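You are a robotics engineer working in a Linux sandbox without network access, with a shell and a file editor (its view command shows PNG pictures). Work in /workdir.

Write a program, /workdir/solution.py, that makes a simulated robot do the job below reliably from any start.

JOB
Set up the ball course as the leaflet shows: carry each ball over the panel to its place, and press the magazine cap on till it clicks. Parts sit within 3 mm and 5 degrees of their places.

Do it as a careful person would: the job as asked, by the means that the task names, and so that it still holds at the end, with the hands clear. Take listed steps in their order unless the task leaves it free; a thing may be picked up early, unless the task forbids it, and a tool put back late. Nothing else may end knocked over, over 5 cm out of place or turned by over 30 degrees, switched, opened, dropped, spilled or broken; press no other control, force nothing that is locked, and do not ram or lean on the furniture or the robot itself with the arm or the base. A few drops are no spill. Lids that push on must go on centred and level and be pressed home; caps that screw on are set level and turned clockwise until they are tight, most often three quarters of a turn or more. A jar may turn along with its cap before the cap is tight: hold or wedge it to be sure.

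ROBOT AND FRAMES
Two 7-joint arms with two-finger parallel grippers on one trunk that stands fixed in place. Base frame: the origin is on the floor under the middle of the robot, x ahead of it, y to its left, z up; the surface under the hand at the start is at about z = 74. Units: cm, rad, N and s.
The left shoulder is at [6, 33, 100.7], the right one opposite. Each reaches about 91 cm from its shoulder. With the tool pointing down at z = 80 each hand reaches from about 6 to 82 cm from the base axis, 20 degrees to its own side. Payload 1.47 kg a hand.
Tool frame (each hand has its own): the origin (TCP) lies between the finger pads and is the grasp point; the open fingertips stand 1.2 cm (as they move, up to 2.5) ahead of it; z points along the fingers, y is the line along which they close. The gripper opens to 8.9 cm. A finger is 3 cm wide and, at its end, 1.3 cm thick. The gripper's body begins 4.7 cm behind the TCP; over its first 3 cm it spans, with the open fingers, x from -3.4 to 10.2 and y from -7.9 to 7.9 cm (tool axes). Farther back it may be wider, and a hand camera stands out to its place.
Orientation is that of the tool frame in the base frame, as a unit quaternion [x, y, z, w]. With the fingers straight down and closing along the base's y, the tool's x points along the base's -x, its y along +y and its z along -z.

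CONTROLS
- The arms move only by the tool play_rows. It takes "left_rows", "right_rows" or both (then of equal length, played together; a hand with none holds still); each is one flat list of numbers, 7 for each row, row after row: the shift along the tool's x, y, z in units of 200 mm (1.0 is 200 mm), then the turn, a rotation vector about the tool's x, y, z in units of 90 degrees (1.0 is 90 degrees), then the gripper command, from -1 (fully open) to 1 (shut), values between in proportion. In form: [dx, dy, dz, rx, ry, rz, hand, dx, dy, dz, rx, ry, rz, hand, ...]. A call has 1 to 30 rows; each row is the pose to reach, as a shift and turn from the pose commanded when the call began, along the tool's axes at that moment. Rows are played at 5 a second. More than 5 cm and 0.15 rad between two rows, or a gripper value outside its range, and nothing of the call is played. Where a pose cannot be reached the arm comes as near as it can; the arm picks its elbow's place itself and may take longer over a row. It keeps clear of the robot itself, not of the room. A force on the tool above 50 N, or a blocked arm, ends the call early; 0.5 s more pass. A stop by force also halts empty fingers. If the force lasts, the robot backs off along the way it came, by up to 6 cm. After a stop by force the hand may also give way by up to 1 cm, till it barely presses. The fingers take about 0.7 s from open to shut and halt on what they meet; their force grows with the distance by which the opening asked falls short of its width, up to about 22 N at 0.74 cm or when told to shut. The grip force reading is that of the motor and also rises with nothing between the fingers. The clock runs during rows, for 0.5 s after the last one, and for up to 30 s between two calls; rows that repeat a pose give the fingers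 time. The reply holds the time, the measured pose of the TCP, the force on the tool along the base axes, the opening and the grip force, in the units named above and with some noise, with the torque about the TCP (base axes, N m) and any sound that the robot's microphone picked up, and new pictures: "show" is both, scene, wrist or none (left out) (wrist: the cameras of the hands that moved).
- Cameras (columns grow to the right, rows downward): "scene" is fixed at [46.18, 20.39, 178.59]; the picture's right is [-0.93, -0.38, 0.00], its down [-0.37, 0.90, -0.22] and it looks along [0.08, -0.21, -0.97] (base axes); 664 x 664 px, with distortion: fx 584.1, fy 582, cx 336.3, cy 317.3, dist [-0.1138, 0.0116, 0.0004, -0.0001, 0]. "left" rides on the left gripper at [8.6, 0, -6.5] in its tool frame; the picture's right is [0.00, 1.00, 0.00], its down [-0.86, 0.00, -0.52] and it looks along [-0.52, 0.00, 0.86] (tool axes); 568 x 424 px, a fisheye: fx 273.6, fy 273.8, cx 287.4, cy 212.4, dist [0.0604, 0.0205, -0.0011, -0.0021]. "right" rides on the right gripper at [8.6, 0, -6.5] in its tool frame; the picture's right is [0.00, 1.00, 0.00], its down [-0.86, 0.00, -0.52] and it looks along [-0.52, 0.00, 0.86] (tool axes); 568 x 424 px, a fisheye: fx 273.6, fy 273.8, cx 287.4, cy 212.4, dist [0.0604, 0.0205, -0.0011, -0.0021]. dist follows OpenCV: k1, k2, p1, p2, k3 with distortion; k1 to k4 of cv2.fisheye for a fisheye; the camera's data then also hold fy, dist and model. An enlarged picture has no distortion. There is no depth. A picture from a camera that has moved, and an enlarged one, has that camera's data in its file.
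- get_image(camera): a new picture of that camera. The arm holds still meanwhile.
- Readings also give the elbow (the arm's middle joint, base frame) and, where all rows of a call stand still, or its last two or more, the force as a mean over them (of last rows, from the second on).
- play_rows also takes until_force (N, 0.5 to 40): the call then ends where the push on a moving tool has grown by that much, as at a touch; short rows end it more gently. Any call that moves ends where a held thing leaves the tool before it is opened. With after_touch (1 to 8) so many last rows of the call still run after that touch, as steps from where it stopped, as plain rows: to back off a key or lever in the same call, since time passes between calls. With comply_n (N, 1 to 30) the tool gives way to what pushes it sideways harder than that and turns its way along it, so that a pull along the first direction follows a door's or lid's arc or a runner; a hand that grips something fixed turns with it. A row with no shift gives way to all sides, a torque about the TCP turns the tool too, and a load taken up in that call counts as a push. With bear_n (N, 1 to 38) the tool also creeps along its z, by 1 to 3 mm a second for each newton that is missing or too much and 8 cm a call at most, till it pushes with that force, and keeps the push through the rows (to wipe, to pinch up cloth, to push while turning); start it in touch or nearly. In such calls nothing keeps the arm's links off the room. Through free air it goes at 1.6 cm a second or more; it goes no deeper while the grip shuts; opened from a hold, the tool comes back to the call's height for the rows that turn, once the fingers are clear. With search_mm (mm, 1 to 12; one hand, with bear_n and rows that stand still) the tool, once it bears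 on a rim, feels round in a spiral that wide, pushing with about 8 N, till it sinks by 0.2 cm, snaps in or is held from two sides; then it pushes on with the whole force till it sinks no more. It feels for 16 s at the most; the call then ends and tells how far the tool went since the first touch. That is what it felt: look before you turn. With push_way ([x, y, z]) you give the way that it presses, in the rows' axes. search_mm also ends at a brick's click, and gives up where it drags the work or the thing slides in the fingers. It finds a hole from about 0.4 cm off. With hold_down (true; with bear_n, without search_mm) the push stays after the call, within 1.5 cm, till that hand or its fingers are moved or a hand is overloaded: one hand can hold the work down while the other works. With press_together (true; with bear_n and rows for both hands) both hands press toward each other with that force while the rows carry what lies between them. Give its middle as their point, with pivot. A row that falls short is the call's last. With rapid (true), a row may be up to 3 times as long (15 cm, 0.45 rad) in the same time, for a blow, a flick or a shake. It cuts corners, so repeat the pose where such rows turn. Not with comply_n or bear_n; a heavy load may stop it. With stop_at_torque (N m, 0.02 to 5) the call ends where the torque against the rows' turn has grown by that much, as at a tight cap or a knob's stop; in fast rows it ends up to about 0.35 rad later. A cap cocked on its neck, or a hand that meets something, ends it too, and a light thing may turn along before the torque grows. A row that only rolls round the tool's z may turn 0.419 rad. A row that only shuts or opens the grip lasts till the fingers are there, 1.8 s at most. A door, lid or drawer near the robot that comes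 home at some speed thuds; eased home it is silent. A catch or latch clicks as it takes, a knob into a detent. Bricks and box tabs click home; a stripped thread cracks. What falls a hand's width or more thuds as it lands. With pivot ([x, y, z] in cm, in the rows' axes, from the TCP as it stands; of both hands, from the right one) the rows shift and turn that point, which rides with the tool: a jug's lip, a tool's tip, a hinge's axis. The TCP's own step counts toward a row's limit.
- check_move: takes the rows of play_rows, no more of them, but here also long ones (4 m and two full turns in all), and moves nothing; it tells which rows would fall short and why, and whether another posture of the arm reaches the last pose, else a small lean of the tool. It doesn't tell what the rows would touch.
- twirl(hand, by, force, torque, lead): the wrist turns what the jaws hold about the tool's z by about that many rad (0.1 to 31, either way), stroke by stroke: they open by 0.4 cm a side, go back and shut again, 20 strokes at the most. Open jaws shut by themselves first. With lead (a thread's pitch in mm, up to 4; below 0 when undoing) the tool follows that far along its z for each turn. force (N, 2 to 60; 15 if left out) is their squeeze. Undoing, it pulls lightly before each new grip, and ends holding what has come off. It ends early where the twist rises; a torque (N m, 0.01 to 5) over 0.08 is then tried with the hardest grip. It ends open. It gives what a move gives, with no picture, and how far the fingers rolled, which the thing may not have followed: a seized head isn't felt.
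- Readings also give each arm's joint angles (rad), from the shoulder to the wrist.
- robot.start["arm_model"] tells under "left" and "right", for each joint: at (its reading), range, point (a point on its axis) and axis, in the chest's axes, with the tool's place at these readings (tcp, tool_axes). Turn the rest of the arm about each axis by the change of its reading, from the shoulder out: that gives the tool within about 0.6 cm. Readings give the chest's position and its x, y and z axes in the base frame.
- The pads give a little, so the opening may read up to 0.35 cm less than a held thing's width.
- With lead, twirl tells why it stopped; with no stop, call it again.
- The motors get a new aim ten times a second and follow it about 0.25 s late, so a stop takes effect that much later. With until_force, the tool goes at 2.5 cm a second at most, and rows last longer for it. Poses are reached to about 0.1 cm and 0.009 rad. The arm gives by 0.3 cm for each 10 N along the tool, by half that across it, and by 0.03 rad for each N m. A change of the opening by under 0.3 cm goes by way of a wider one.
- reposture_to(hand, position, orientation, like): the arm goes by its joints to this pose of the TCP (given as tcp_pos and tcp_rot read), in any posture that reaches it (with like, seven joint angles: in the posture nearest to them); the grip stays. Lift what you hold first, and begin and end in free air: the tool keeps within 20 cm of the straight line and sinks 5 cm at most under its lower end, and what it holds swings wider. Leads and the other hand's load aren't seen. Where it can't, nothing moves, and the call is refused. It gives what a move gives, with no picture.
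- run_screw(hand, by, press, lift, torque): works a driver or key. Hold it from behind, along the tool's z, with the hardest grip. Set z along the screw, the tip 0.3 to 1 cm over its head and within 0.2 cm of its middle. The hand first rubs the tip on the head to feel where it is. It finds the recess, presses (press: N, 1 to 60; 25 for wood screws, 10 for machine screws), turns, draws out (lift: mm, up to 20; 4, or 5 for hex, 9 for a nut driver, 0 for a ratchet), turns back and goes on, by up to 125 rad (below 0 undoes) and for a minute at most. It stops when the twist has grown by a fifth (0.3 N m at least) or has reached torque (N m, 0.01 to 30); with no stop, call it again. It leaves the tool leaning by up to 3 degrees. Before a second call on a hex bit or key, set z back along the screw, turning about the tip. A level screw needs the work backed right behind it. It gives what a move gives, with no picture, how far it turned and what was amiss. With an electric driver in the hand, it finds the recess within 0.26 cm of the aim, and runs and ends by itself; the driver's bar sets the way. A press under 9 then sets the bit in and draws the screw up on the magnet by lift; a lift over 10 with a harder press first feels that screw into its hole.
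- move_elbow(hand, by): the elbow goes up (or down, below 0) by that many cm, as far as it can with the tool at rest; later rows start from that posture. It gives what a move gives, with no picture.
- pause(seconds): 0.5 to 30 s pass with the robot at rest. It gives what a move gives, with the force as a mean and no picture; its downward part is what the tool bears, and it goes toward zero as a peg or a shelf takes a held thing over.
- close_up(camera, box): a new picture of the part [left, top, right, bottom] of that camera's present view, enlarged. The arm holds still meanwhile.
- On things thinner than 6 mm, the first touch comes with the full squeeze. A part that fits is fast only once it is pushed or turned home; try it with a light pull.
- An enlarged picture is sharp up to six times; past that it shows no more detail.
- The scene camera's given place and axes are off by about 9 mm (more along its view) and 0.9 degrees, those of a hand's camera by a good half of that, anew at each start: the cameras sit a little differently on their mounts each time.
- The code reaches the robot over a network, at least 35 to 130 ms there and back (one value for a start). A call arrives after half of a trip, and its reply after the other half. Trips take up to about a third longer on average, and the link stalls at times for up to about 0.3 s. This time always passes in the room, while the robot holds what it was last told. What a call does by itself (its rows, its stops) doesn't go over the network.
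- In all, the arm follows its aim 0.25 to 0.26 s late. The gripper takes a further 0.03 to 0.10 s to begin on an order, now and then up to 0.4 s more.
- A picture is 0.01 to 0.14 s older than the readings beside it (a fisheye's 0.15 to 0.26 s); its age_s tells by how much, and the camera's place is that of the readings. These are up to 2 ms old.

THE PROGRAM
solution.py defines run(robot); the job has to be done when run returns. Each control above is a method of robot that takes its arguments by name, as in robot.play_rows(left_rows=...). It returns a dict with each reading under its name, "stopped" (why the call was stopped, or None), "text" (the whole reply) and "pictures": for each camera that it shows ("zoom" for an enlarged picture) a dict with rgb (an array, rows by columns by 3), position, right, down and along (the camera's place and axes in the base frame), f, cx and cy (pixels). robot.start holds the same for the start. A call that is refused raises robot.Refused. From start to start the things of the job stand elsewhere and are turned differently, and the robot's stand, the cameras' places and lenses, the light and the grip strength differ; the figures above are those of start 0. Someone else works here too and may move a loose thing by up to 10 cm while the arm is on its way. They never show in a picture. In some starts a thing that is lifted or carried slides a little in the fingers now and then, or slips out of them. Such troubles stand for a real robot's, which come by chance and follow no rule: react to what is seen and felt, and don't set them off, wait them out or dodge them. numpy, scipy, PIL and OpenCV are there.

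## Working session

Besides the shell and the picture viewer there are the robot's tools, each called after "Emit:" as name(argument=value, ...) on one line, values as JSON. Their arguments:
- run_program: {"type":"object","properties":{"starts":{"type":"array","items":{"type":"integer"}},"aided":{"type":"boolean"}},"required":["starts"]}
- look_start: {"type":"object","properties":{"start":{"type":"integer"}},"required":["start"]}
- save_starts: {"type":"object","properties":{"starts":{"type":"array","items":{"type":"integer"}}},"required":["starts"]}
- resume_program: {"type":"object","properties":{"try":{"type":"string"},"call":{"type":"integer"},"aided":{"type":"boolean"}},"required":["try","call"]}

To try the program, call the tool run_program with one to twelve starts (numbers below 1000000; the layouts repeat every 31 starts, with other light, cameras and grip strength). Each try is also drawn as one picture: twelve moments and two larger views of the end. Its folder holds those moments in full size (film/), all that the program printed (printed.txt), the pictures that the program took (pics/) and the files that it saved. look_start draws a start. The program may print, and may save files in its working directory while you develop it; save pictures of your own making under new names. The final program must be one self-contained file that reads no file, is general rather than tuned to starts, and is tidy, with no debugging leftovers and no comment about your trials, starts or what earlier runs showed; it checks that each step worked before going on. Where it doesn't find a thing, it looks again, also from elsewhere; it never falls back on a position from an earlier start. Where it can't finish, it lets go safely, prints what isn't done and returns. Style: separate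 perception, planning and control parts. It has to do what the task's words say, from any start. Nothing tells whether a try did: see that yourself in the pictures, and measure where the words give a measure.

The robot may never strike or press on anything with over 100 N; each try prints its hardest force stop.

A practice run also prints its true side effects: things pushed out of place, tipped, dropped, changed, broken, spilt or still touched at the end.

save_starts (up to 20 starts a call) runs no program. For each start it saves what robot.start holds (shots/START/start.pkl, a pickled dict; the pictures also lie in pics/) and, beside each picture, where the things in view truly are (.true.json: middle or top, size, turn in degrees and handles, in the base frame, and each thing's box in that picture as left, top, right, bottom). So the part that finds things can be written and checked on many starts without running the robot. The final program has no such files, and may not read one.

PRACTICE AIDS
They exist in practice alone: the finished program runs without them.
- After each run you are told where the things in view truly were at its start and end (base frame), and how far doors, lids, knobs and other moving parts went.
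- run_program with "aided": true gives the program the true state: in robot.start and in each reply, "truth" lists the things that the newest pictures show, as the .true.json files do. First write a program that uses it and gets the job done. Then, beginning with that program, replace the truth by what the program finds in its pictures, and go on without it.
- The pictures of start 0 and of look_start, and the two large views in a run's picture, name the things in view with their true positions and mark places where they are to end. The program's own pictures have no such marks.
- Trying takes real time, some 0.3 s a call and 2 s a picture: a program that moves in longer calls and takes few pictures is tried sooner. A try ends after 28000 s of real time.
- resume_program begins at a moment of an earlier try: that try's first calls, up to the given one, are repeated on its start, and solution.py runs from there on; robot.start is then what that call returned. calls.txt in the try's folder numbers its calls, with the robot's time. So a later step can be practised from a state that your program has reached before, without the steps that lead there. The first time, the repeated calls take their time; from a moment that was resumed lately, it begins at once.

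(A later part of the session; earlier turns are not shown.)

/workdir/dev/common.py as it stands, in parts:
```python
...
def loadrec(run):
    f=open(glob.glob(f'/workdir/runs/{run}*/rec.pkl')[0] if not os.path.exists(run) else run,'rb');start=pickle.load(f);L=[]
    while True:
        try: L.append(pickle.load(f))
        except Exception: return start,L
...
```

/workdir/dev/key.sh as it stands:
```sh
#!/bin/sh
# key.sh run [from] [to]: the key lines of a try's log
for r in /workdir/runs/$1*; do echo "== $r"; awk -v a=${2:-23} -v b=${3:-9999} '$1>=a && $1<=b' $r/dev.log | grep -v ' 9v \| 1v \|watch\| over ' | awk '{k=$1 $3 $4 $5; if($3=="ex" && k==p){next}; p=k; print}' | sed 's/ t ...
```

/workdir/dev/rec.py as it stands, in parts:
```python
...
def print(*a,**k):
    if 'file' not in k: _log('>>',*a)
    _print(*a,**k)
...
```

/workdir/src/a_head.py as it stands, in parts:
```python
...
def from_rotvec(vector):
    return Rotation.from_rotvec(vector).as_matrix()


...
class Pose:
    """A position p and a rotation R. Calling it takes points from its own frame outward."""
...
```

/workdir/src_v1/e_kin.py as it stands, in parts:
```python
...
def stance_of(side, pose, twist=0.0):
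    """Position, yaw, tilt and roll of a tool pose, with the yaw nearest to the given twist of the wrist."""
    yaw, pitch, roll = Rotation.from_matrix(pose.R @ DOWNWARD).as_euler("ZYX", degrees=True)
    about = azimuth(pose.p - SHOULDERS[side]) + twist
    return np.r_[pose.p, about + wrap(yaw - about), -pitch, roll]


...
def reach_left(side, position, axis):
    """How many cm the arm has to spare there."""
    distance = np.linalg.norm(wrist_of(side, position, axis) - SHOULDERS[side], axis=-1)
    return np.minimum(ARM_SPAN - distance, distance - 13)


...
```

```bash
cd /workdir; dev/key.sh 016_start120 23 100 | head -70; grep -h "TRUE slide\|left the tool" runs/01[3-6]*/dev.log | cut -c1-170 | head -70
```

```text
== /workdir/runs/016_start120
 26 56 ex hurdle plate 1vz 0.93 0.90 [0.3 -0.1 -0.2] [-3. -2. -1.] at [42.99 7.56 74.78] TERR [0.8 0.7 0.3] t0
 30 63 ex hurdle plate 1vz 0.94 0.80 [-0. -0.3 -0.3] [4. 2. 3.] at [43.11 7.54 77.79] TERR [0.1 0.4 -0.6] t0
 30 63 grip [-0.09 -0. 8.02] [-0.3 -0. 0.3] [2. 4. -3.] open 0.61
 34 71 ex hurdle plate 2vz 0.93 0.45 [-0.2 -1.2 -0.4] [-5. 2. 10.] at [55.4 5.07 83.95] TERR [0. -1.1 -1. ] t0
 34 71 grip [-0.11 0.12 8.06] [-0.2 1.2 0.4] [-7. -2. -8.] open 0.61
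 40 86 call  row 8 (right hand): touch
 42 86 ex hurdle plate 2vz 0.91 0.56 [-0. -0.5 -0.1] [-1. 2. 5.] at [55.54 5.03 76.92] TERR [-0.5 0.1 -0.3] t0
 42 86 grip [-0.11 0.05 8.07] [-0. -0.6 0.1] [4. -2. 5.] open 0.61
 46 90 ex hurdle plate 2vz 0.97 0.66 [-0. -0.5 0. ] [-6. -1. -2.] at [55.54 4.98 76.92] TERR [-0.6 -0.1 -0.3] t0
 46 90 PLAN tube left 0.0 gap 2.00 [56. 28. 85. -10. -0. 0.] [56. 17. 89. -20. 0. -0.]
 51 99 ex tube 1vz 0.77 1.29 [-0.6 -0.1 0.3] [-1. 3. 0.] at [55.89 27.96 74.03] TERR [0.1 -0.3 0.3] t0
 55 106 ex tube 1vz 0.75 1.08 [-0.1 0.7 0.2] [2. 1. -0.] at [55.84 28.02 77.09] TERR [0.6 0.3 0.9] t0
 55 106 grip [-0.06 -0.06 11.15] [-0.2 -0.6 -0.2] [2. -1. 0.] open 4.67
 56 108 call  row 7 (left hand): the held thing left the tool; the commanded pose is now the 
 56 108 TRUE slide tube [-8.7 -37.3 149.9] tilt 0 at [55.9, 28.0, 80.1] open 0.0
 56 108 >> Setback: the tube slipped out of the fingers.
 75 130 PLAN tube left 0.0 gap 2.00 [56. 28. 85. -10. -0. 0.] [56. 17. 89. -20. 0. -0.]
 79 156 ex tube 1vz 0.75 1.20 [-0.9 -0.9 0.1] [-2. 2. 0.] at [55.94 27.97 74.01] TERR [0.5 -0.2 0.1] t0
 83 163 ex tube 1vz 0.78 1.11 [-0.6 0.5 0.2] [2. 6. 0.] at [55.8 27.97 77.06] TERR [0.4 0.4 0.6] t0
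 83 163 grip [0. -0.04 11.01] [-0.7 -0.4 -0.2] [1. -6. -0.] open 4.63
 84 166 call  row 12 (left hand): the held thing left the tool; the commanded pose is now the
 84 166 TRUE slide tube [-296.3 -217.7 140.4] tilt 90 at [34.9, 47.0, 76.4] open 0.0
 84 166 >> Setback: the tube slipped out of the fingers.
 87 170 call play_rows thud, thud 
 88 146    TRUE slide hurdle plate [-1.3 -0.5  8.2] tilt 0 at [55.6, -5.0, 84.2] open 0.62
 75 133    TRUE slide black ball [  1.   -2.  113.4] tilt 12 at [65.6, 11.7, 79.9] open 5.24
 98 166    TRUE slide white ball [-25.6  -2.4  92.1] tilt 163 at [65.6, 11.7, 83.3] open 5.3
114 192    TRUE slide red ball [-1.1  1.7 42.1] tilt 36 at [65.4, 11.4, 87.1] open 5.28
145 241    TRUE slide short stand [ 0.2 -0.3 -1.9] tilt 5 at [61.2, -10.9, 83.0] open 4.15
154 254    TRUE slide short stand [-1.2 -0.3 -2.3] tilt 17 at [60.6, -10.7, 83.0] open 4.15
160 263    TRUE slide short stand [ 0.   0.3 -3.2] tilt 25 at [60.2, -10.6, 81.4] open 4.15
161 264    TRUE slide short stand [-120.   -33.9  -97.6] tilt 77 at [46.7, -4.7, 75.6] open 5.69
 30  55    TRUE slide hurdle plate [ 0.2  1.2 30.6] tilt 0 at [47.0, 12.9, 79.0] open 0.02
 31  56    TRUE slide hurdle plate [-0.1  2.9 -0.5] tilt 5 at [46.7, 12.9, 79.1] open 1.5
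 32  57    TRUE slide hurdle plate [ 0.3  1.5 29.8] tilt 6 at [46.6, 12.9, 79.1] open 1.5
 40  83    TRUE slide hurdle plate [2.2 0.4 0.7] tilt 0 at [55.6, 5.0, 81.2] open 2.07
 77 138    TRUE slide black ball [  0.3   0.9 114.2] tilt 13 at [55.5, 16.3, 79.7] open 5.29
 97 166    TRUE slide white ball [-27.8   1.8 149.6] tilt 13 at [55.5, 16.3, 79.5] open 5.26
113 192    TRUE slide red ball [-14.8  -0.9  78.1] tilt 21 at [55.6, 16.6, 83.3] open 5.29
 76 126    TRUE slide black ball [ -0.5  -0.3 112.1] tilt 5 at [55.6, 6.5, 80.1] open 5.28
 93 154    TRUE slide white ball [-1.5 -1.2 79.8] tilt 24 at [55.4, 6.4, 83.3] open 5.27
111 181    TRUE slide red ball [ 1.  -1.  41.3] tilt 37 at [55.6, 6.5, 87.1] open 5.26
129 210    TRUE slide cap [-3.1 -0.9 -0.4] tilt 0 at [55.5, 6.5, 89.9] open 6.97
 74 125    TRUE slide black ball [ -0.1   1.1 118.6] tilt 24 at [50.6, 11.6, 79.6] open 5.32
 93 153    TRUE slide white ball [-0.6  1.4 80.1] tilt 48 at [50.5, 11.4, 83.3] open 5.35
111 178    TRUE slide red ball [ 0.2 -1.4 41.1] tilt 24 at [50.5, 11.6, 87.1] open 5.3
130 206    TRUE slide cap [-2.  -1.7  0.2] tilt 0 at [50.5, 11.5, 89.9] open 6.94
141 223    TRUE slide short stand [ 0.6 -0.5  7. ] tilt 0 at [46.8, -11.0, 84.6] open 4.12
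149 233    TRUE slide short stand [-1.5  1.8 -0.5] tilt 0 at [46.5, -11.0, 80.8] open 5.72
178 279    TRUE slide orange ball [ 0.4 -0.3 -5.5] tilt 0 at [46.3, -10.8, 89.4] open 3.78
186 288    TRUE slide orange ball [-1.2  0.   2.8] tilt 5 at [46.5, -11.0, 85.6] open 5.28
108 206    TRUE slide red ball [-0.5  0.2 -2.3] tilt 1 at [55.5, 6.5, 92.4] open 3.74
112 211    TRUE slide red ball [ 0.6 -0.1 -5.4] tilt 1 at [55.4, 6.6, 91.9] open 3.74
 94 169    TRUE slide black ball [ 1.2 -0.3 -8.1] tilt 0 at [65.4, 11.4, 95.1] open 3.75
153 263    TRUE slide cap [ 0.9 -0.3 -2.2] tilt 12 at [65.8, 11.2, 90.3] open 5.57
164 275    TRUE slide cap [ 0.6  0.  -3.1] tilt 8 at [65.8, 11.0, 90.5] open 5.63
 31  69    TRUE slide hurdle plate [0.1 0.4 4.9] tilt 1 at [55.8, -4.9, 87.1] open 0.6
133 246    TRUE slide cap [-1.2  0.2 -6.7] tilt 1 at [55.6, 6.4, 89.9] open 5.49
180 318    TRUE slide tall stand [-1.5  0.4 -0.8] tilt 0 at [59.7, -16.0, 85.0] open 4.19
175 307    TRUE slide short stand [ 1.7 -0.   0.2] tilt 1 at [61.6, -11.0, 85.4] open 4.19
 80 152    TRUE slide black ball [ 1.6 -0.3 -0.5] tilt 1 at [65.5, 11.6, 92.2] open 3.77
 75 141    TRUE slide black ball [-1.  -0.2 -4.1] tilt 7 at [60.2, 16.2, 94.8] open 3.77
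131 235    TRUE slide cap [-0.6  0.  -6.7] tilt 1 at [60.7, 16.5, 89.9] open 5.47
 45  89    TRUE slide hurdle plate [-2.8  0.2 27.8] tilt 1 at [45.5, -1.1, 79.2] open 0.6
 50  99    TRUE slide hurdle plate [-1.6  0.1  0.9] tilt 2 at [65.4, 0.1, 84.1] open 0.6
 55 109    TRUE slide hurdle plate [ 1.4  0.5 -1. ] tilt 1 at [65.6, 0.1, 81.3] open 0.6
 67 127    TRUE slide hurdle plate [-2.1 -1.7 -0.1] tilt 2 at [45.5, -1.0, 79.3] open 0.6
 68 128    TRUE slide hurdle plate [-1.7  0.7 -0.2] tilt 1 at [45.5, -1.0, 79.2] open 0.6
 71 132    TRUE slide hurdle plate [-1.3 -1.2  0.7] tilt 0 at [45.5, -1.3, 79.0] open 0.6
 80 139    TRUE slide hurdle plate [-1.2 -1.2 -0.7] tilt 1 at [45.7, -1.3, 79.0] open 0.6
106 162    TRUE slide hurdle plate [ 0.   1.2 -1.3] tilt 1 at [45.5, -1.3, 79.1] open 0.6
162 264    TRUE slide tube [0.7 0.3 1.4] tilt 1 at [65.6, 11.3, 88.3] open 4.7
187 300    TRUE slide black ball [ 1.9  0.1 -0.3] tilt 0 at [65.5, 11.3, 94.1] open 3.74
207 330    TRUE slide white ball [0.9 0.4 1.3] tilt 0 at [65.5, 11.3, 92.1] open 3.77
244 391    TRUE slide cap [ 0.8 -0.1  1.4] tilt 1 at [65.5, 11.3, 91.1] open 5.5
285 456    TRUE slide tall stand [-0.1 -0.1  5.7] tilt 1 at [69.6, -11.0, 86.8] open 4.09
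310 494    TRUE slide orange ball [ 0.5  0.1 -4.1] tilt 18 at [61.5, -11.1, 86.9] open 3.75
115 236    TRUE slide red ball [ 0.4 -0.4 -2.4] tilt 1 at [60.6, 16.3, 95.2] open 3.75
133 266    TRUE slide cap [-0.8 -0.3 -3.5] tilt 0 at [60.5, 16.6, 94.0] open 5.47
206 392    TRUE slide orange ball [-0.3  0.3 -2.3] tilt 1 at [56.6, -6.1, 89.5] open 3.74
 39  84    TRUE slide hurdle plate [0.  0.4 5.1] tilt 1 at [65.4, 5.0, 83.5] open 0.58
101 187    TRUE slide white ball [-0.4  0.5 -3.9] tilt 3 at [65.6, 16.5, 95.2] open 3.74
145 258    TRUE slide cap [-0.7  0.1 -8. ] tilt 0 at [65.6, 16.5, 89.9] open 5.47
162 286    call play_rows None stopped in row 21 (right hand): the held thing left the tool; the commanded pose is now th
162 286    TRUE slide short stand [-109.8   -9.1   95.5] tilt 102 at [50.8, 1.9, 76.8] open 0.01
188 341    TRUE slide short stand [  3.    0.6 -11.9] tilt 102 at [50.8, 1.7, 79.7] open 4.16
217 398    TRUE slide short stand [  3.6   0.2 -12.7] tilt 103 at [50.8, 2.0, 79.9] open 4.16
 83 162    TRUE slide black ball [ 1.5  0.3 -0.7] tilt 0 at [55.7, 11.5, 92.2] open 3.75
142 269    TRUE slide cap [-0.3 -0.3 -1.7] tilt 0 at [55.6, 11.6, 89.9] open 5.46
141 251    TRUE slide cap [-1.2  0.4 -9.3] tilt 0 at [60.5, 16.5, 89.9] open 5.49
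 99 219    TRUE slide hurdle plate [ 0.8  0.2 -1.4] tilt 0 at [50.6, 4.9, 88.4] open 0.61
129 250    TRUE slide hurdle plate [-0.8  0.1  2.3] tilt 4 at [50.5, 4.8, 85.9] open 0.61
160 284    TRUE slide cap [-1.6 -0.1 -4.8] tilt 1 at [65.6, 21.5, 89.9] open 5.51
137 237    TRUE slide black ball [-1.5 -0.2 -0.6] tilt 6 at [55.5, 11.6, 91.3] open 3.75
```

```bash
cd /workdir/dev; cat > /tmp/a.py <<'E'
from common import *
for run,ns in (('016_start120',(53,54,56,84)),('016_start121',()),('016_start108',(160,161,162))):
    start,L=loadrec(run)
    L=[l for l in L if 'refused' not in l[2]]
    if not ns: ns=[i+1 for i,l in enumerate(L) if l[2].get('stopped') and 'left the tool' in l[2]['stopped']]
    for n in ns:
        name,k,r=L[n-1]
        print(run,n,name,{a:(len(b)//7 if 'rows' in a else b) for a,b in k.items()})
        print(r['text'][:700])
        for a,b in k.items():
            if 'rows' in a: print((np.reshape(b,(-1,7))*[20,20,20,90,90,90,1]).round(1)[:24].tolist())
        print()
E
python3 /tmp/a.py 2>&1 || (cp /tmp/a.py ./_a.py; python3 _a.py)
```

```text
Traceback (most recent call last):
  File "/tmp/a.py", line 1, in <module>
    from common import *
ModuleNotFoundError: No module named 'common'
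016_start120 53 play_rows {'left_rows': 2}
clock: 104.7
left_tcp_pos: [55.96, 28.05, 85.2]
left_tcp_rot: [0.996, -0.087, -0.001, 0.002]
left_ft_force: [0.0, 0.1, 0.4]
left_mean force: [-0.03, 0.09, 0.02]
left_torque: [-0.03, 0.01, -0.03]
left_opening: 4.67
left_gripper_force: 22.0
left_joint angles: [0.194, 0.255, -0.101, 2.073, 0.04, 0.817, -0.106]
left_elbow: [18.28, 30.75, 127.72]
right_tcp_pos: [30.08, -45.82, 110.01]
right_tcp_rot: [0.996, 0.001, 0.086, 0.001]
right_ft_force: [-0.3, 0.6, 0.3]
right_mean force: [-0.21, 0.05, -0.14]
right_torque: [-0.04, -0.02, 0.01]
right_opening: 2.09
right_gripper_force: 0.0
right_joint angles: [-0.887, -0.843, 0.183, 2.356, 0.255, 1.494, -0.763]
right_elbow: [-4.74, -18.0, 124.06]
left joints 
[[0.0, 0.0, 0.0, 0.0, 0.0, 0.0, 1.0], [0.0, 0.0, 0.0, 0.0, 0.0, 0.0, 1.0]]

016_start120 54 play_rows {'left_rows': 4}
clock: 106.0
left_tcp_pos: [55.91, 27.99, 88.24]
left_tcp_rot: [0.996, -0.086, -0.001, 0.002]
left_ft_force: [0.3, 0.1, -0.9]
left_torque: [-0.02, -0.01, 0.02]
left_opening: 4.67
left_gripper_force: 21.9
left_joint angles: [0.195, 0.204, -0.101, 2.046, 0.031, 0.895, -0.098]
left_elbow: [16.91, 31.27, 128.25]
right_tcp_pos: [30.08, -45.82, 110.01]
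right_tcp_rot: [0.996, 0.001, 0.086, 0.001]
right_ft_force: [-0.3, 0.4, 0.5]
right_torque: [0.02, -0.03, 0.03]
right_opening: 2.09
right_gripper_force: 0.0
right_joint angles: [-0.887, -0.843, 0.183, 2.356, 0.255, 1.494, -0.763]
right_elbow: [-4.74, -18.0, 124.06]
left joints allow a turn about the tool's z of: [2.967, -3.142]
chest position: [0.01,
[[-0.0, 0.0, -0.7, -0.0, -0.0, -0.0, 1.0], [-0.0, 0.0, -2.2, -0.0, -0.0, -0.0, 1.0], [-0.0, 0.0, -3.0, -0.0, -0.0, -0.0, 1.0], [-0.0, 0.0, -3.0, -0.0, -0.0, -0.0, 1.0]]

016_start120 56 play_rows {'left_rows': 13}
clock: 108.5
left_tcp_pos: [55.92, 24.16, 100.16]
left_tcp_rot: [0.993, -0.116, 0.0, 0.0]
left_ft_force: [0.3, -2.2, 0.7]
left_torque: [0.3, -0.05, 0.0]
left_opening: 0.0
left_gripper_force: 16.6
left_joint angles: [0.227, 0.103, -0.058, 1.819, 0.007, 1.22, -0.063]
left_elbow: [14.16, 31.51, 129.3]
right_tcp_pos: [30.03, -45.94, 109.93]
right_tcp_rot: [0.996, 0.002, 0.086, -0.001]
right_ft_force: [-0.4, -1.2, -1.0]
right_torque: [0.12, -0.04, 0.01]
right_opening: 2.09
right_gripper_force: 0.0
right_joint angles: [-0.887, -0.841, 0.183, 2.356, 0.253, 1.494, -0.763]
right_elbow: [-4.74, -18.0, 124.06]
left joints allow a turn about the tool's z of: [2.967, -3.142]
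chest position: [-0.0, -0.07,
[[-0.0, 0.0, -2.0, 0.0, -0.0, -0.0, 1.0], [-0.0, 0.0, -6.0, 0.0, -0.0, -0.0, 1.0], [-0.0, 0.0, -9.9, 0.0, -0.0, -0.0, 1.0], [-0.0, 0.0, -11.9, 0.0, -0.0, -0.0, 1.0], [0.2, 1.9, -11.9, 0.0, 0.0, 1.7, 1.0], [0.8, 5.7, -11.9, 0.1, 0.0, 5.0, 1.0], [1.3, 9.5, -11.9, 0.2, 0.1, 8.4, 1.0], [1.5, 11.4, -11.9, 0.2, 0.1, 10.0, 1.0], [1.5, 11.4, -10.3, 0.2, 0.1, 10.0, 1.0], [1.5, 11.4, -7.2, 0.2, 0.1, 10.0, 1.0], [1.6, 11.4, -5.6, 0.2, 0.1, 10.0, 1.0], [1.6, 11.4, -5.6, 0.2, 0.1, 10.0, 1.0], [1.6, 11.4, -5.6, 0.2, 0.1, 10.0, 1.0]]

016_start120 84 play_rows {'left_rows': 13}
clock: 166.6
left_tcp_pos: [55.46, 16.42, 95.16]
left_tcp_rot: [0.985, -0.173, -0.004, 0.0]
left_ft_force: [-0.7, -0.4, -0.7]
left_torque: [0.0, 0.01, -0.02]
left_opening: 0.0
left_gripper_force: 17.8
left_joint angles: [0.014, 0.201, 0.335, 1.85, -0.07, 1.112, 0.028]
left_elbow: [16.58, 31.06, 128.2]
right_tcp_pos: [30.14, -46.29, 109.79]
right_tcp_rot: [0.996, 0.004, 0.085, -0.003]
right_ft_force: [0.8, 0.9, -0.3]
right_torque: [0.02, 0.05, 0.02]
right_opening: 8.9
right_gripper_force: 0.2
right_joint angles: [-1.251, -0.901, 0.368, 2.337, 0.433, 1.58, -0.988]
right_elbow: [1.88, -13.55, 122.77]
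left joints allow a turn about the tool's z of: [3.142, -2.967]
chest position: [0.03, 0.01, 10
[[-0.0, -0.0, -2.0, 0.0, -0.0, -0.0, 1.0], [-0.0, -0.0, -6.0, 0.0, -0.0, -0.0, 1.0], [-0.1, -0.0, -10.0, 0.0, -0.0, -0.0, 1.0], [-0.1, -0.0, -12.0, 0.0, -0.0, -0.0, 1.0], [0.2, 1.9, -12.0, -0.0, 0.1, 1.7, 1.0], [0.7, 5.6, -12.0, -0.0, 0.2, 5.0, 1.0], [1.3, 9.4, -12.0, -0.0, 0.3, 8.3, 1.0], [1.5, 11.2, -12.0, -0.1, 0.4, 9.9, 1.0], [1.6, 11.2, -10.4, -0.1, 0.4, 9.9, 1.0], [1.6, 11.2, -7.4, -0.1, 0.4, 9.9, 1.0], [1.6, 11.2, -5.9, -0.1, 0.4, 9.9, 1.0], [1.6, 11.2, -5.9, -0.1, 0.4, 9.9, 1.0], [1.6, 11.2, -5.9, -0.1, 0.4, 9.9, 1.0]]

016_start121 64 play_rows {'left_rows': 15}
clock: 129.3
left_tcp_pos: [58.35, 17.09, 100.08]
left_tcp_rot: [0.99, -0.139, 0.0, 0.004]
left_ft_force: [-0.1, -2.4, 1.6]
left_torque: [0.21, -0.07, 0.04]
left_opening: 0.01
left_gripper_force: 22.9
left_joint angles: [1.052, 0.361, -0.913, 1.634, 0.305, 1.293, -0.192]
left_elbow: [16.25, 23.52, 127.01]
right_tcp_pos: [29.92, -46.07, 109.93]
right_tcp_rot: [0.996, 0.002, 0.086, 0.002]
right_ft_force: [-0.5, -1.2, 0.3]
right_torque: [0.11, -0.1, 0.01]
right_opening: 2.08
right_gripper_force: 0.0
right_joint angles: [-0.007, -0.895, -0.325, 2.361, -0.215, 1.478, -0.236]
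right_elbow: [-13.92, -34.58, 123.11]
left joints allow a turn about the tool's z of: [2.967, -3.665]
chest position: [-0.0
[[0.0, 0.0, -2.0, -0.0, -0.0, -0.0, 1.0], [0.0, 0.0, -6.0, -0.0, -0.0, -0.0, 1.0], [0.0, 0.1, -10.0, -0.0, -0.0, -0.0, 1.0], [0.0, 0.1, -11.9, -0.0, -0.0, 0.0, 1.0], [-0.8, 1.7, -11.9, 0.0, -0.0, 2.0, 1.0], [-2.4, 5.1, -11.9, 0.1, -0.1, 6.0, 1.0], [-4.0, 8.4, -11.9, 0.2, -0.1, 10.1, 1.0], [-5.6, 11.7, -11.9, 0.3, -0.2, 14.1, 1.0], [-7.2, 15.0, -11.8, 0.4, -0.2, 18.1, 1.0], [-8.0, 16.6, -11.8, 0.4, -0.2, 20.2, 1.0], [-8.0, 16.6, -10.3, 0.4, -0.2, 20.2, 1.0], [-8.0, 16.6, -7.2, 0.4, -0.2, 20.2, 1.0], [-8.0, 16.6, -5.6, 0.4, -0.2, 20.2, 1.0], [-8.0, 16.6, -5.6, 0.4, -0.2, 20.2, 1.0], [-8.0, 16.6, -5.6, 0.4, -0.2, 20.2, 1.0]]

016_start108 160 play_rows {'right_rows': 4}
clock: 281.0
left_tcp_pos: [30.25, 46.04, 109.72]
left_tcp_rot: [0.996, -0.001, 0.087, 0.001]
left_ft_force: [0.7, -0.3, 0.3]
left_torque: [-0.01, -0.02, 0.0]
left_opening: 6.93
left_gripper_force: 0.2
left_joint angles: [-0.841, -0.831, 0.157, 2.365, 0.234, 1.473, -0.737]
left_elbow: [-5.62, 19.0, 124.06]
right_tcp_pos: [40.97, 21.87, 80.23]
right_tcp_rot: [0.175, 0.983, -0.012, 0.058]
right_ft_force: [-0.3, -0.4, -0.4]
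right_torque: [0.02, 0.0, -0.02]
right_opening: 4.17
right_gripper_force: 21.6
right_joint angles: [0.363, 1.194, 1.196, 1.311, -1.21, 1.377, -1.22]
right_elbow: [30.47, -18.35, 109.58]
right joints allow a turn about the tool's z of: [4.363, -1.745]
chest position: [-0.01, 
[[-0.1, 0.0, -0.7, -0.0, -0.0, -0.0, 1.0], [-0.3, 0.0, -2.2, 0.0, -0.0, 0.0, 1.0], [-0.3, 0.0, -3.0, 0.0, -0.0, 0.0, 1.0], [-0.3, 0.0, -3.0, 0.0, -0.0, 0.0, 1.0]]

016_start108 161 close_up {'camera': 'right', 'box': [202, 212, 372, 383]}
2.89 times; it has an f, cx and cy of its own

016_start108 162 play_rows {'right_rows': 30}
clock: 286.4
left_tcp_pos: [30.26, 45.99, 109.77]
left_tcp_rot: [0.996, -0.001, 0.087, 0.0]
left_ft_force: [0.4, -0.8, 0.3]
left_torque: [0.03, 0.01, 0.01]
left_opening: 6.93
left_gripper_force: 0.1
left_joint angles: [-0.841, -0.831, 0.157, 2.363, 0.234, 1.473, -0.737]
left_elbow: [-5.62, 19.0, 124.06]
right_tcp_pos: [51.86, 6.22, 94.15]
right_tcp_rot: [0.684, 0.663, 0.218, -0.212]
right_ft_force: [1.0, -0.6, -0.5]
right_torque: [0.12, 0.08, 0.07]
right_opening: 0.01
right_gripper_force: 16.6
right_joint angles: [-0.611, 1.133, 1.536, 1.906, -0.937, 0.817, -0.393]
right_elbow: [30.81, -43.79, 112.89]
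right joints allow a turn about the tool's z of: [4.363, -2.793]
chest position: [-0.01, -0
[[-0.2, -0.0, -2.0, 0.0, -0.0, 0.0, 1.0], [-0.7, -0.0, -6.0, 0.0, -0.0, 0.0, 1.0], [-1.2, -0.0, -9.9, 0.0, -0.0, 0.0, 1.0], [-1.4, -0.0, -11.9, 0.0, -0.0, 0.0, 1.0], [-1.9, -0.4, -11.9, 0.2, 1.4, 2.4, 1.0], [-3.0, -1.1, -11.9, 0.6, 4.3, 7.2, 1.0], [-4.1, -1.9, -11.9, 0.7, 7.1, 12.0, 1.0], [-5.1, -2.6, -11.9, 0.5, 9.9, 16.8, 1.0], [-6.2, -3.3, -11.9, 0.1, 12.7, 21.6, 1.0], [-7.2, -4.1, -11.9, -0.5, 15.4, 26.5, 1.0], [-8.3, -4.8, -11.9, -1.4, 18.1, 31.3, 1.0], [-9.3, -5.5, -11.9, -2.5, 20.7, 36.1, 1.0], [-10.4, -6.3, -11.9, -3.9, 23.2, 40.9, 1.0], [-11.4, -7.0, -11.9, -5.5, 25.7, 45.7, 1.0], [-12.5, -7.7, -11.9, -7.3, 28.0, 50.4, 1.0], [-13.5, -8.5, -11.9, -9.4, 30.2, 55.1, 1.0], [-14.6, -9.2, -11.9, -11.7, 32.3, 59.8, 1.0], [-15.6, -9.9, -11.9, -14.3, 34.3, 64.4, 1.0], [-16.7, -10.7, -11.9, -17.1, 36.1, 68.9, 1.0], [-17.7, -11.4, -11.9, -20.1, 37.7, 73.4, 1.0], [-18.8, -12.2, -11.9, -23.4, 39.2, 77.7, 1.0], [-19.9, -12.9, -11.9, -27.0, 40.4, 82.0, 1.0], [-20.9, -13.6, -11.8, -30.7, 41.5, 86.2, 1.0], [-22.0, -14.4, -11.8, -34.7, 42.3, 90.3, 1.0]]
```

```bash
cd /workdir; ls runs | cut -c1-3 | uniq -c | tr '\n' ';'; echo; grep -l "left the tool" runs/*/dev.log; for r in 016_start115; do dev/key.sh $r 60 200 | grep -v "ex \|grip" | head -40; done
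```

```text
      1 003;      1 004;      1 005;      1 006;      1 007;      4 008;     11 009;      1 010;      1 011;      2 012;      8 013;      4 014;      6 015;     12 016;
runs/016_start108/dev.log
runs/016_start120/dev.log
runs/016_start121/dev.log
== /workdir/runs/016_start115
 66 147 call  row 8 (right hand): touch
 89 175 PLAN hurdle plate left 0.2 gap 2.00 [36. 11. 83. -100. -0. 0.] [51. 5. 85. 0. 0. -0.]
 99 219 TRUE slide hurdle plate [0.8 0.2 -1.4] tilt 0 at [50.6, 4.9, 88.4] open 0.61
105 228 call  row 11 (left hand): touch
114 236 call  row 9 (left hand): touch
123 246 call  row 13 (left hand): touch
129 250 TRUE slide hurdle plate [-0.8 0.1 2.3] tilt 4 at [50.5, 4.8, 85.9] open 0.61
131 253 call  row 9 (left hand): touch
138 261 call  row 14 (left hand): touch
147 275 call  row 8 (left hand): touch
153 279 PLAN tube left 0.0 gap 2.00 [62. 23. 85. -10. -0. 0.] [50. 17. 89. -20. 0. -0.]
173 332 call  row 6 (left hand): touch
179 336 PLAN black ball left 3.4 gap 0.30 [60. -6. 77. -0. -0. 0.] [51. 17. 93. -30. 0. 0.]
184 367 >> Setback: the arm fell short of a pose.
189 372 peek white {'white': 1.0}
```

```bash
cd /workdir; dev/key.sh 016_start115 23 400 | cut -c1-135 | head -90
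```

```text
== /workdir/runs/016_start115
 26 56 ex short stand 1vz 0.91 0.75 [-1.1 0.1 -0.2] [5. 7. 0.] at [63.87 13.41 73.98] TERR [-0.1 -0.1 -0.2] t0
 31 63 ex short stand 1vz 0.73 1.08 [-0. -0.5 -0.5] [-6. 4. 0.] at [63.9 13.5 76.91] TERR [-0.7 -0.1 -0.9] t0
 31 63 grip [-0.04 0.04 7.29] [0.3 0.4 0.5] [-7. 1. -0.] open 4.17
 35 73 ex short stand 2vz 0.71 1.15 [0.3 -0.2 0.3] [-5. -3. 0.] at [32.41 40.87 79.18] TERR [-0.8 0.1 -0.2] t0
 35 73 grip [-0.02 0.03 7.26] [0.2 -0.1 -0.3] [1. 1. -0.] open 4.17
 40 82 call  row 6 (left hand): touch
 42 82 ex short stand 2vz 0.88 1.17 [-0.5 -0.3 0.3] [-5. 10. -0.] at [32.57 41.11 74.01] TERR [0.1 0.4 0.1] t1
 42 82 grip [-0.08 0.01 7.23] [-0.6 -0.2 -0.3] [3. -11. 0.] open 4.17
 46 88 ex short stand 2vz 0.95 0.61 [-1.1 -0.6 -0.6] [3. -7. 0.] at [32.46 41.05 73.95] TERR [-0.3 -0.4 -0.5] t0
 46 88 PLAN hurdle plate right 0.1 gap 2.00 [36. 10. 83. 80. -0. 0.] [51. 5. 85. 0. 0. -0.]
 51 118 ex hurdle plate 1vz 0.91 0.90 [-0.1 -0.8 -0.3] [3. -1. 1.] at [35.7 10.18 74.77] TERR [-0. -0.3 0.2] t0
 55 124 ex hurdle plate 1vz 0.92 0.84 [0.5 0.2 -0.1] [7. -0. 3.] at [35.8 10.14 77.77] TERR [0.7 -1. 0.2] t0
 55 124 grip [0.02 0.05 7.88] [0.3 0.5 0.1] [1. 7. -3.] open 0.60
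 57 128 >> Setback: the arm fell short of a pose.
 61 135 ex hurdle plate 2vz 0.74 0.72 [0.1 -0.8 -2.4] [-8. 1. 0.] at [35.94 10.09 79.71] TERR [0.2 -0.9 -3.4] t0
 61 135 grip [-0.34 -0.01 8.06] [-3.6 -0.5 1.8] [-2. -20. 9.] open 0.60
 66 147 call  row 8 (right hand): touch
 68 147 ex hurdle plate 2vz 0.72 0.68 [-0.4 -1.1 1.1] [4. 8. 1.] at [35.65 10.06 74.66] TERR [-1.2 -4.4 -1.9] t0
 68 147 grip [-0.17 0.04 7.96] [1.7 0.5 -1. ] [2. 4. -6.] open 0.60
 89 175 PLAN hurdle plate left 0.2 gap 2.00 [36. 11. 83. -100. -0. 0.] [51. 5. 85. 0. 0. -0.]
 93 206 ex hurdle plate 1vz 0.96 0.74 [-0.7 0.8 0. ] [1. 1. 1.] at [35.76 10.59 74.66] TERR [-0.4 0.8 -0.9] t0
 98 213 ex hurdle plate 1vz 0.84 0.78 [-0.1 -0.5 -1.3] [-11. 3. -1.] at [35.71 10.64 77.61] TERR [0.4 0.8 -2.4] t0
 98 213 grip [0.02 0. 8.01] [0.5 0. 1.3] [-1. 11. 1.] open 0.61
 99 219 TRUE slide hurdle plate [0.8 0.2 -1.4] tilt 0 at [50.6, 4.9, 88.4] open 0.61
102 222 ex hurdle plate 2vz 0.67 0.66 [1. 0.5 1.7] [1. 8. -15.] at [50.72 5.01 84.04] TERR [-0.1 0.9 -1.1] t0
102 222 grip [0.13 -0.05 7.84] [1. -0.5 -1.7] [2. -8. 15.] open 0.61
105 228 call  row 11 (left hand): touch
107 228 ex hurdle plate 2vz 0.83 0.77 [0.1 1. -0. ] [9. -1. -17.] at [50.62 4.98 81.29] TERR [-0.6 0.4 -0.7] t4
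107 228 grip [0.14 -0.1 7.85] [0.1 -0.5 0.1] [7. 1. 2.] open 0.61
110 230 ex hurdle plate 2vz 0.81 0.69 [-0.3 1.3 0. ] [10. -1. -18.] at [50.72 5. 83. ] TERR [0.3 0.7 -0.6] t4
110 230 grip [0.11 -0.13 7.84] [-0.3 -0.3 -0.1] [0. 1. 1.] open 0.61
114 236 call  row 9 (left hand): touch
116 236 ex hurdle plate 2vz 0.87 0.77 [-0.9 1.2 0.1] [11. 14. -17.] at [50.65 5.01 81.19] TERR [-0.6 1. -0.6] t3
116 236 grip [0.02 -0.13 7.82] [-0.9 0. -0.2] [2. -14. -1.] open 0.61
119 238 ex hurdle plate 2vz 0.81 0.65 [-0.1 1.3 0.2] [11. -0. -16.] at [50.66 5.15 82.99] TERR [0.3 0.4 -0.7] t3
119 238 grip [0.01 -0.13 7.8 ] [-0.1 -0. -0.2] [-0. 0. -1.] open 0.61
123 246 call  row 13 (left hand): touch
125 246 ex hurdle plate 2vz 0.82 0.76 [-0.3 1.3 0. ] [11. 8. -18.] at [50.47 4.98 81.23] TERR [0.2 1. -0.3] t3
125 246 grip [-0.01 -0.13 7.8 ] [-0.3 0. -0. ] [0. -8. 2.] open 0.61
128 248 ex hurdle plate 2vz 0.81 0.67 [-0. 1.3 -0.7] [7. 3. -13.] at [50.28 5.08 82.93] TERR [-0.6 0.7 -1.3] t3
128 248 grip [-0.02 -0.13 7.87] [-0.1 -0.1 0.7] [-3. -3. -5.] open 0.61
129 250 TRUE slide hurdle plate [-0.8 0.1 2.3] tilt 4 at [50.5, 4.8, 85.9] open 0.61
131 253 call  row 9 (left hand): touch
133 253 ex hurdle plate 2vz 0.66 0.67 [-1.1 0.3 -1.2] [7. 10. -4.] at [50.66 4.83 81.23] TERR [-0.4 0.2 -0.2] t2
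133 253 grip [-0.18 -0.15 8.03] [-1.5 -0.2 1.6] [14. -17. -4.] open 0.61
136 255 ex hurdle plate 2vz 0.83 0.68 [0.3 1.5 0. ] [11. -3. -18.] at [50.72 4.99 83. ] TERR [0.3 0.6 -0.6] t2
136 255 grip [-0.14 -0.15 8.04] [0.3 0. 0. ] [-11. 3. 9.] open 0.61
138 261 call  row 14 (left hand): touch
140 261 ex hurdle plate 2vz 0.82 0.76 [-0.6 1.4 0.2] [13. 10. -17.] at [50.46 5.07 81.25] TERR [-0.1 0.7 -1.1] t3
140 261 grip [-0.2 -0.14 8. ] [-0.6 0.1 -0.3] [2. -10. -0.] open 0.61
143 263 ex hurdle plate 2vz 0.85 0.61 [0.2 1.1 -0.1] [8. -1. -16.] at [50.16 5.02 82.94] TERR [0.2 0.3 -1.2] t3
143 263 grip [-0.18 -0.11 8.01] [0.2 0.3 0.1] [-5. 0. -2.] open 0.61
147 275 call  row 8 (left hand): touch
149 275 ex hurdle plate 2vz 0.90 0.67 [0. -0.2 -0. ] [-6. 1. -10.] at [50.47 4.94 76.92] TERR [0.6 -0.1 -0.3] t0
149 275 grip [-0.18 0.02 8.02] [-0. 1.3 0. ] [-13. -2. -7.] open 0.62
153 279 ex hurdle plate 2vz 0.89 0.73 [-0.2 1.5 0.4] [24. 3. 3.] at [50.45 5.1 76.97] TERR [0.5 0.5 0.2] t0
153 279 PLAN tube left 0.0 gap 2.00 [62. 23. 85. -10. -0. 0.] [50. 17. 89. -20. 0. -0.]
158 308 ex tube 1vz 0.76 1.29 [-0.2 -0.8 -0.4] [-1. 3. -0.] at [62. 22.51 73.96] TERR [0.1 0.2 -0.4] t0
162 314 ex tube 1vz 0.57 1.05 [0.2 0.1 0. ] [-3. -6. 0.] at [61.96 22.41 76.93] TERR [-0.5 0.5 -0.7] t0
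162 314 grip [0.01 0.01 10.86] [0.5 0.1 -1.1] [-3. 1. 0.] open 4.66
166 321 ex tube 2vz 0.65 0.65 [0. -0.2 -0. ] [-3. -0. -0.] at [50.74 16.58 83.04] TERR [0.4 -0. 0.4] t0
166 321 grip [0.02 0.02 10.86] [0.1 0.1 0. ] [-0. 1. 0.] open 4.66
173 332 call  row 6 (left hand): touch
175 332 ex tube 2vz 0.69 0.75 [-0.1 -0. -0.1] [-1. 3. 0.] at [50.54 16.49 77.65] TERR [0.5 -0.1 0.5] t0
175 332 grip [0.01 0.01 10.87] [-0.1 -0.2 0.1] [1. -2. -0.] open 4.66
179 336 ex tube 2vz 0.73 0.82 [0.4 -0.2 -0.3] [-3. -8. 0.] at [50.57 16.47 77.62] TERR [0.4 -0.1 0.2] t0
179 336 PLAN black ball left 3.4 gap 0.30 [60. -6. 77. -0. -0. 0.] [51. 17. 93. -30. 0. 0.]
184 367 >> Setback: the arm fell short of a pose.
189 372 peek white {'white': 1.0}
205 389 PLAN black ball right 3.6 gap 0.29 [60. -6. 77. 0. -0. 0.] [50. 16. 93. 50. 6. -0.]
209 423 >> Setback: the arm fell short of a pose.
214 430 peek white {'white': 1.0}
230 446 PLAN black ball NONE
230 446 >> Setback: no hand can take the black ball to its place.
235 482 peek white {'white': 1.0}
251 499 >> Giving up: the black ball could not be put in its place.
251 499 >> Not in place: black ball, white ball, red ball, cap, short stand, tall stand, orange ball, green ball
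251 499 >> real 1418 cpu 401
```

View /workdir/runs/016_start115/film.png

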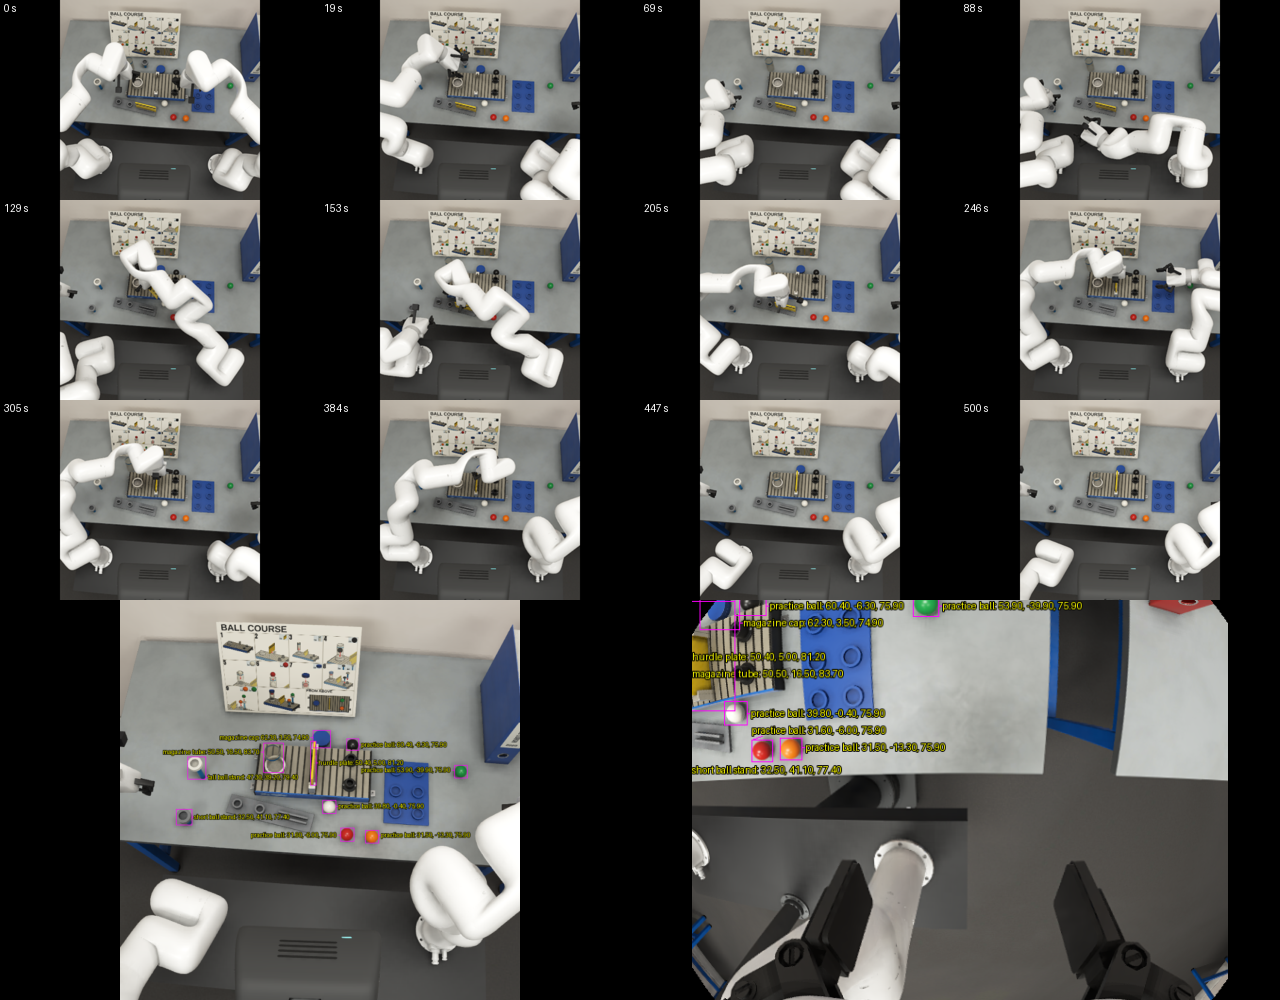

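```bash
cd /workdir/dev; cat > _a.py <<'E'
from common import *
run='016_start115'
start,L=loadrec(run)
L=[l for l in L if 'refused' not in l[2]]
for n in (56,57,180,181,182,183,184,206,207,208,209):
    name,k,r=L[n-1]
    if name!='play_rows': continue
    for a,b in k.items():
        if 'rows' in a:
            s=a[:-5]
            prev=[l[2] for l in L[:n-1] if s+'_tcp_pos' in l[2]][-1]
            P=lambda r:Pose(r[s+'_tcp_pos'],Rotation.from_quat(r[s+'_tcp_rot']).as_matrix())
            row=np.reshape(b,(-1,7))[-1]
            goal=P(prev)@Pose(row[:3]*20,from_rotvec(row[3:6]*np.pi/2))
            print(n,s,len(b)//7,'from',stance_of(s,P(prev)).round(),'goal',stance_of(s,goal).round(1),'got',stance_of(s,P(r)).round(1),'spare %.1f'%reach_left(s,goal.p,goal.axis),'\n    ',r[s+'_joint angles'],r[s+'_elbow'],[l for l in r['text'].split('\n') if 'short' in l or 'reach' in l or 'limit' in l])
print({k:[(j['range']) for j in v['joints']] if 'joints' in v else v.keys() for k,v in start['arm_model'].items()})
E
python3 _a.py
```

```text
56 right 21 from [36. 10. 86. 79.  0. -0.] goal [50.5  5.  92.   0.   0.  -0. ] got [41.   8.2 96.8 50.7  0.5 -0.1] spare 10.1 
     [0.979, 1.066, -0.621, 0.469, -2.604, -1.674, 2.967] [24.0, -11.55, 111.17] ['right hand out of reach, approached as far as the arm can: row 9 (row 9: joint 6, 7 at its end (1 is at the shoulder); short by 0.8 cm and 0.07 rad)']
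57 right 10 from [41.  8. 97. 51.  0. -0.] goal [50.5  5.  92.   0.   0.  -0. ] got [42.2  7.7 96.  43.6  0.7  0.3] spare 10.1 
     [0.967, 1.065, -0.639, 0.506, -2.585, -1.642, 3.054] [23.97, -11.83, 111.11] ['right hand out of reach, approached as far as the arm can: row 2 (row 2: joint 6, 7 at its end (1 is at the shoulder); short by 0.8 cm and 0.07 rad)']
180 right 11 from [45. -6. 92. 75. 71. -1.] goal [ 30. -46. 110.   0.  10.   0.] got [ 30.1 -46.  109.9  -0.2  10.    0. ] spare 23.3 
     [-0.574, -0.297, -0.01, 1.946, -3.047, -1.347, 2.546] [2.93, -31.22, 130.36] []
181 left 6 from [ 51.  16.  96. -20.  -0.   0.] goal [60.3 -6.2 91.  -0.  -0.  -0. ] got [59.4 -3.6 91.8 -2.1  0.1  0.1] spare 2.2 
     [3.061, -1.236, -1.59, 1.166, -1.257, 1.684, 1.065] [34.0, 29.98, 110.01] ['left hand out of reach, approached as far as the arm can: row 4 (row 4: joint 1 at its end (1 is at the shoulder); short by 2.8 cm and 0.035 rad)']
183 left 6 from [59. -4. 92. -2.  0.  0.] goal [60.4 -6.1 81.3 -0.  -0.   0. ] got [59.5 -3.7 90.9 -1.6  0.1  0. ] spare 3.9 
     [3.065, -1.267, -1.573, 1.168, -1.292, 1.688, 1.079] [34.22, 29.77, 109.62] ['left hand out of reach, approached as far as the arm can: row 1 (row 1: joint 1 at its end (1 is at the shoulder); short by 1.0 cm and 0.0 rad)']
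184 left 6 from [60. -4. 91. -2.  0.  0.] goal [60.4 -6.1 81.3 -0.  -0.   0. ] got [59.7 -3.9 89.2 -1.1  0.1  0.1] spare 3.9 
     [3.065, -1.265, -1.625, 1.178, -1.269, 1.639, 1.084] [34.21, 30.19, 109.07] ['left hand out of reach, approached as far as the arm can: row 2 (row 2: joint 1 at its end (1 is at the shoulder); short by 3.4 cm and 0.0 rad)']
206 right 9 from [ 30. -46. 110.   0.  10.  -0.] goal [60.3 -6.3 90.2  0.  -0.   0. ] got [ 56.  -11.7  92.9  -0.3   1.8   0.1] spare 8.7 
     [-2.327, -1.196, 1.712, 0.911, -1.95, -1.662, 3.054] [28.71, -16.64, 111.09] ['right hand out of reach, approached as far as the arm can: row 6 (row 6: joint 6, 7 at its end (1 is at the shoulder); short by 3.1 cm and 0.017 rad)']
208 right 7 from [ 56. -12.  93.  -0.   2.   0.] goal [60.4 -6.1 81.3 -0.  -0.  -0. ] got [ 56.4 -11.2  91.3   0.2   1.9   0.1] spare 10.2 
     [-2.332, -1.223, 1.719, 0.894, -1.929, -1.642, 3.061] [29.19, -16.3, 109.64] ['right hand out of reach, approached as far as the arm can: row 2 (row 2: joint 6, 7 at its end (1 is at the shoulder); short by 3.3 cm and 0.017 rad)']
209 right 6 from [ 56. -11.  91.   0.   2.   0.] goal [60.4 -6.1 81.3 -0.  -0.  -0. ] got [ 56.7 -10.9  90.5   0.1   1.8   0.5] spare 10.2 
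     [-2.342, -1.239, 1.726, 0.876, -1.911, -1.637, 3.072] [29.37, -16.86, 109.28] ['right hand out of reach, approached as far as the arm can: row 1 (row 1: joint 6, 7 at its end (1 is at the shoulder); short by 1.1 cm and 0.017 rad)']
{'left': dict_keys(['at', 'range', 'point', 'axis', 'slides', 'tcp', 'tool_axes']), 'right': dict_keys(['at', 'range', 'point', 'axis', 'slides', 'tcp', 'tool_axes'])}
```

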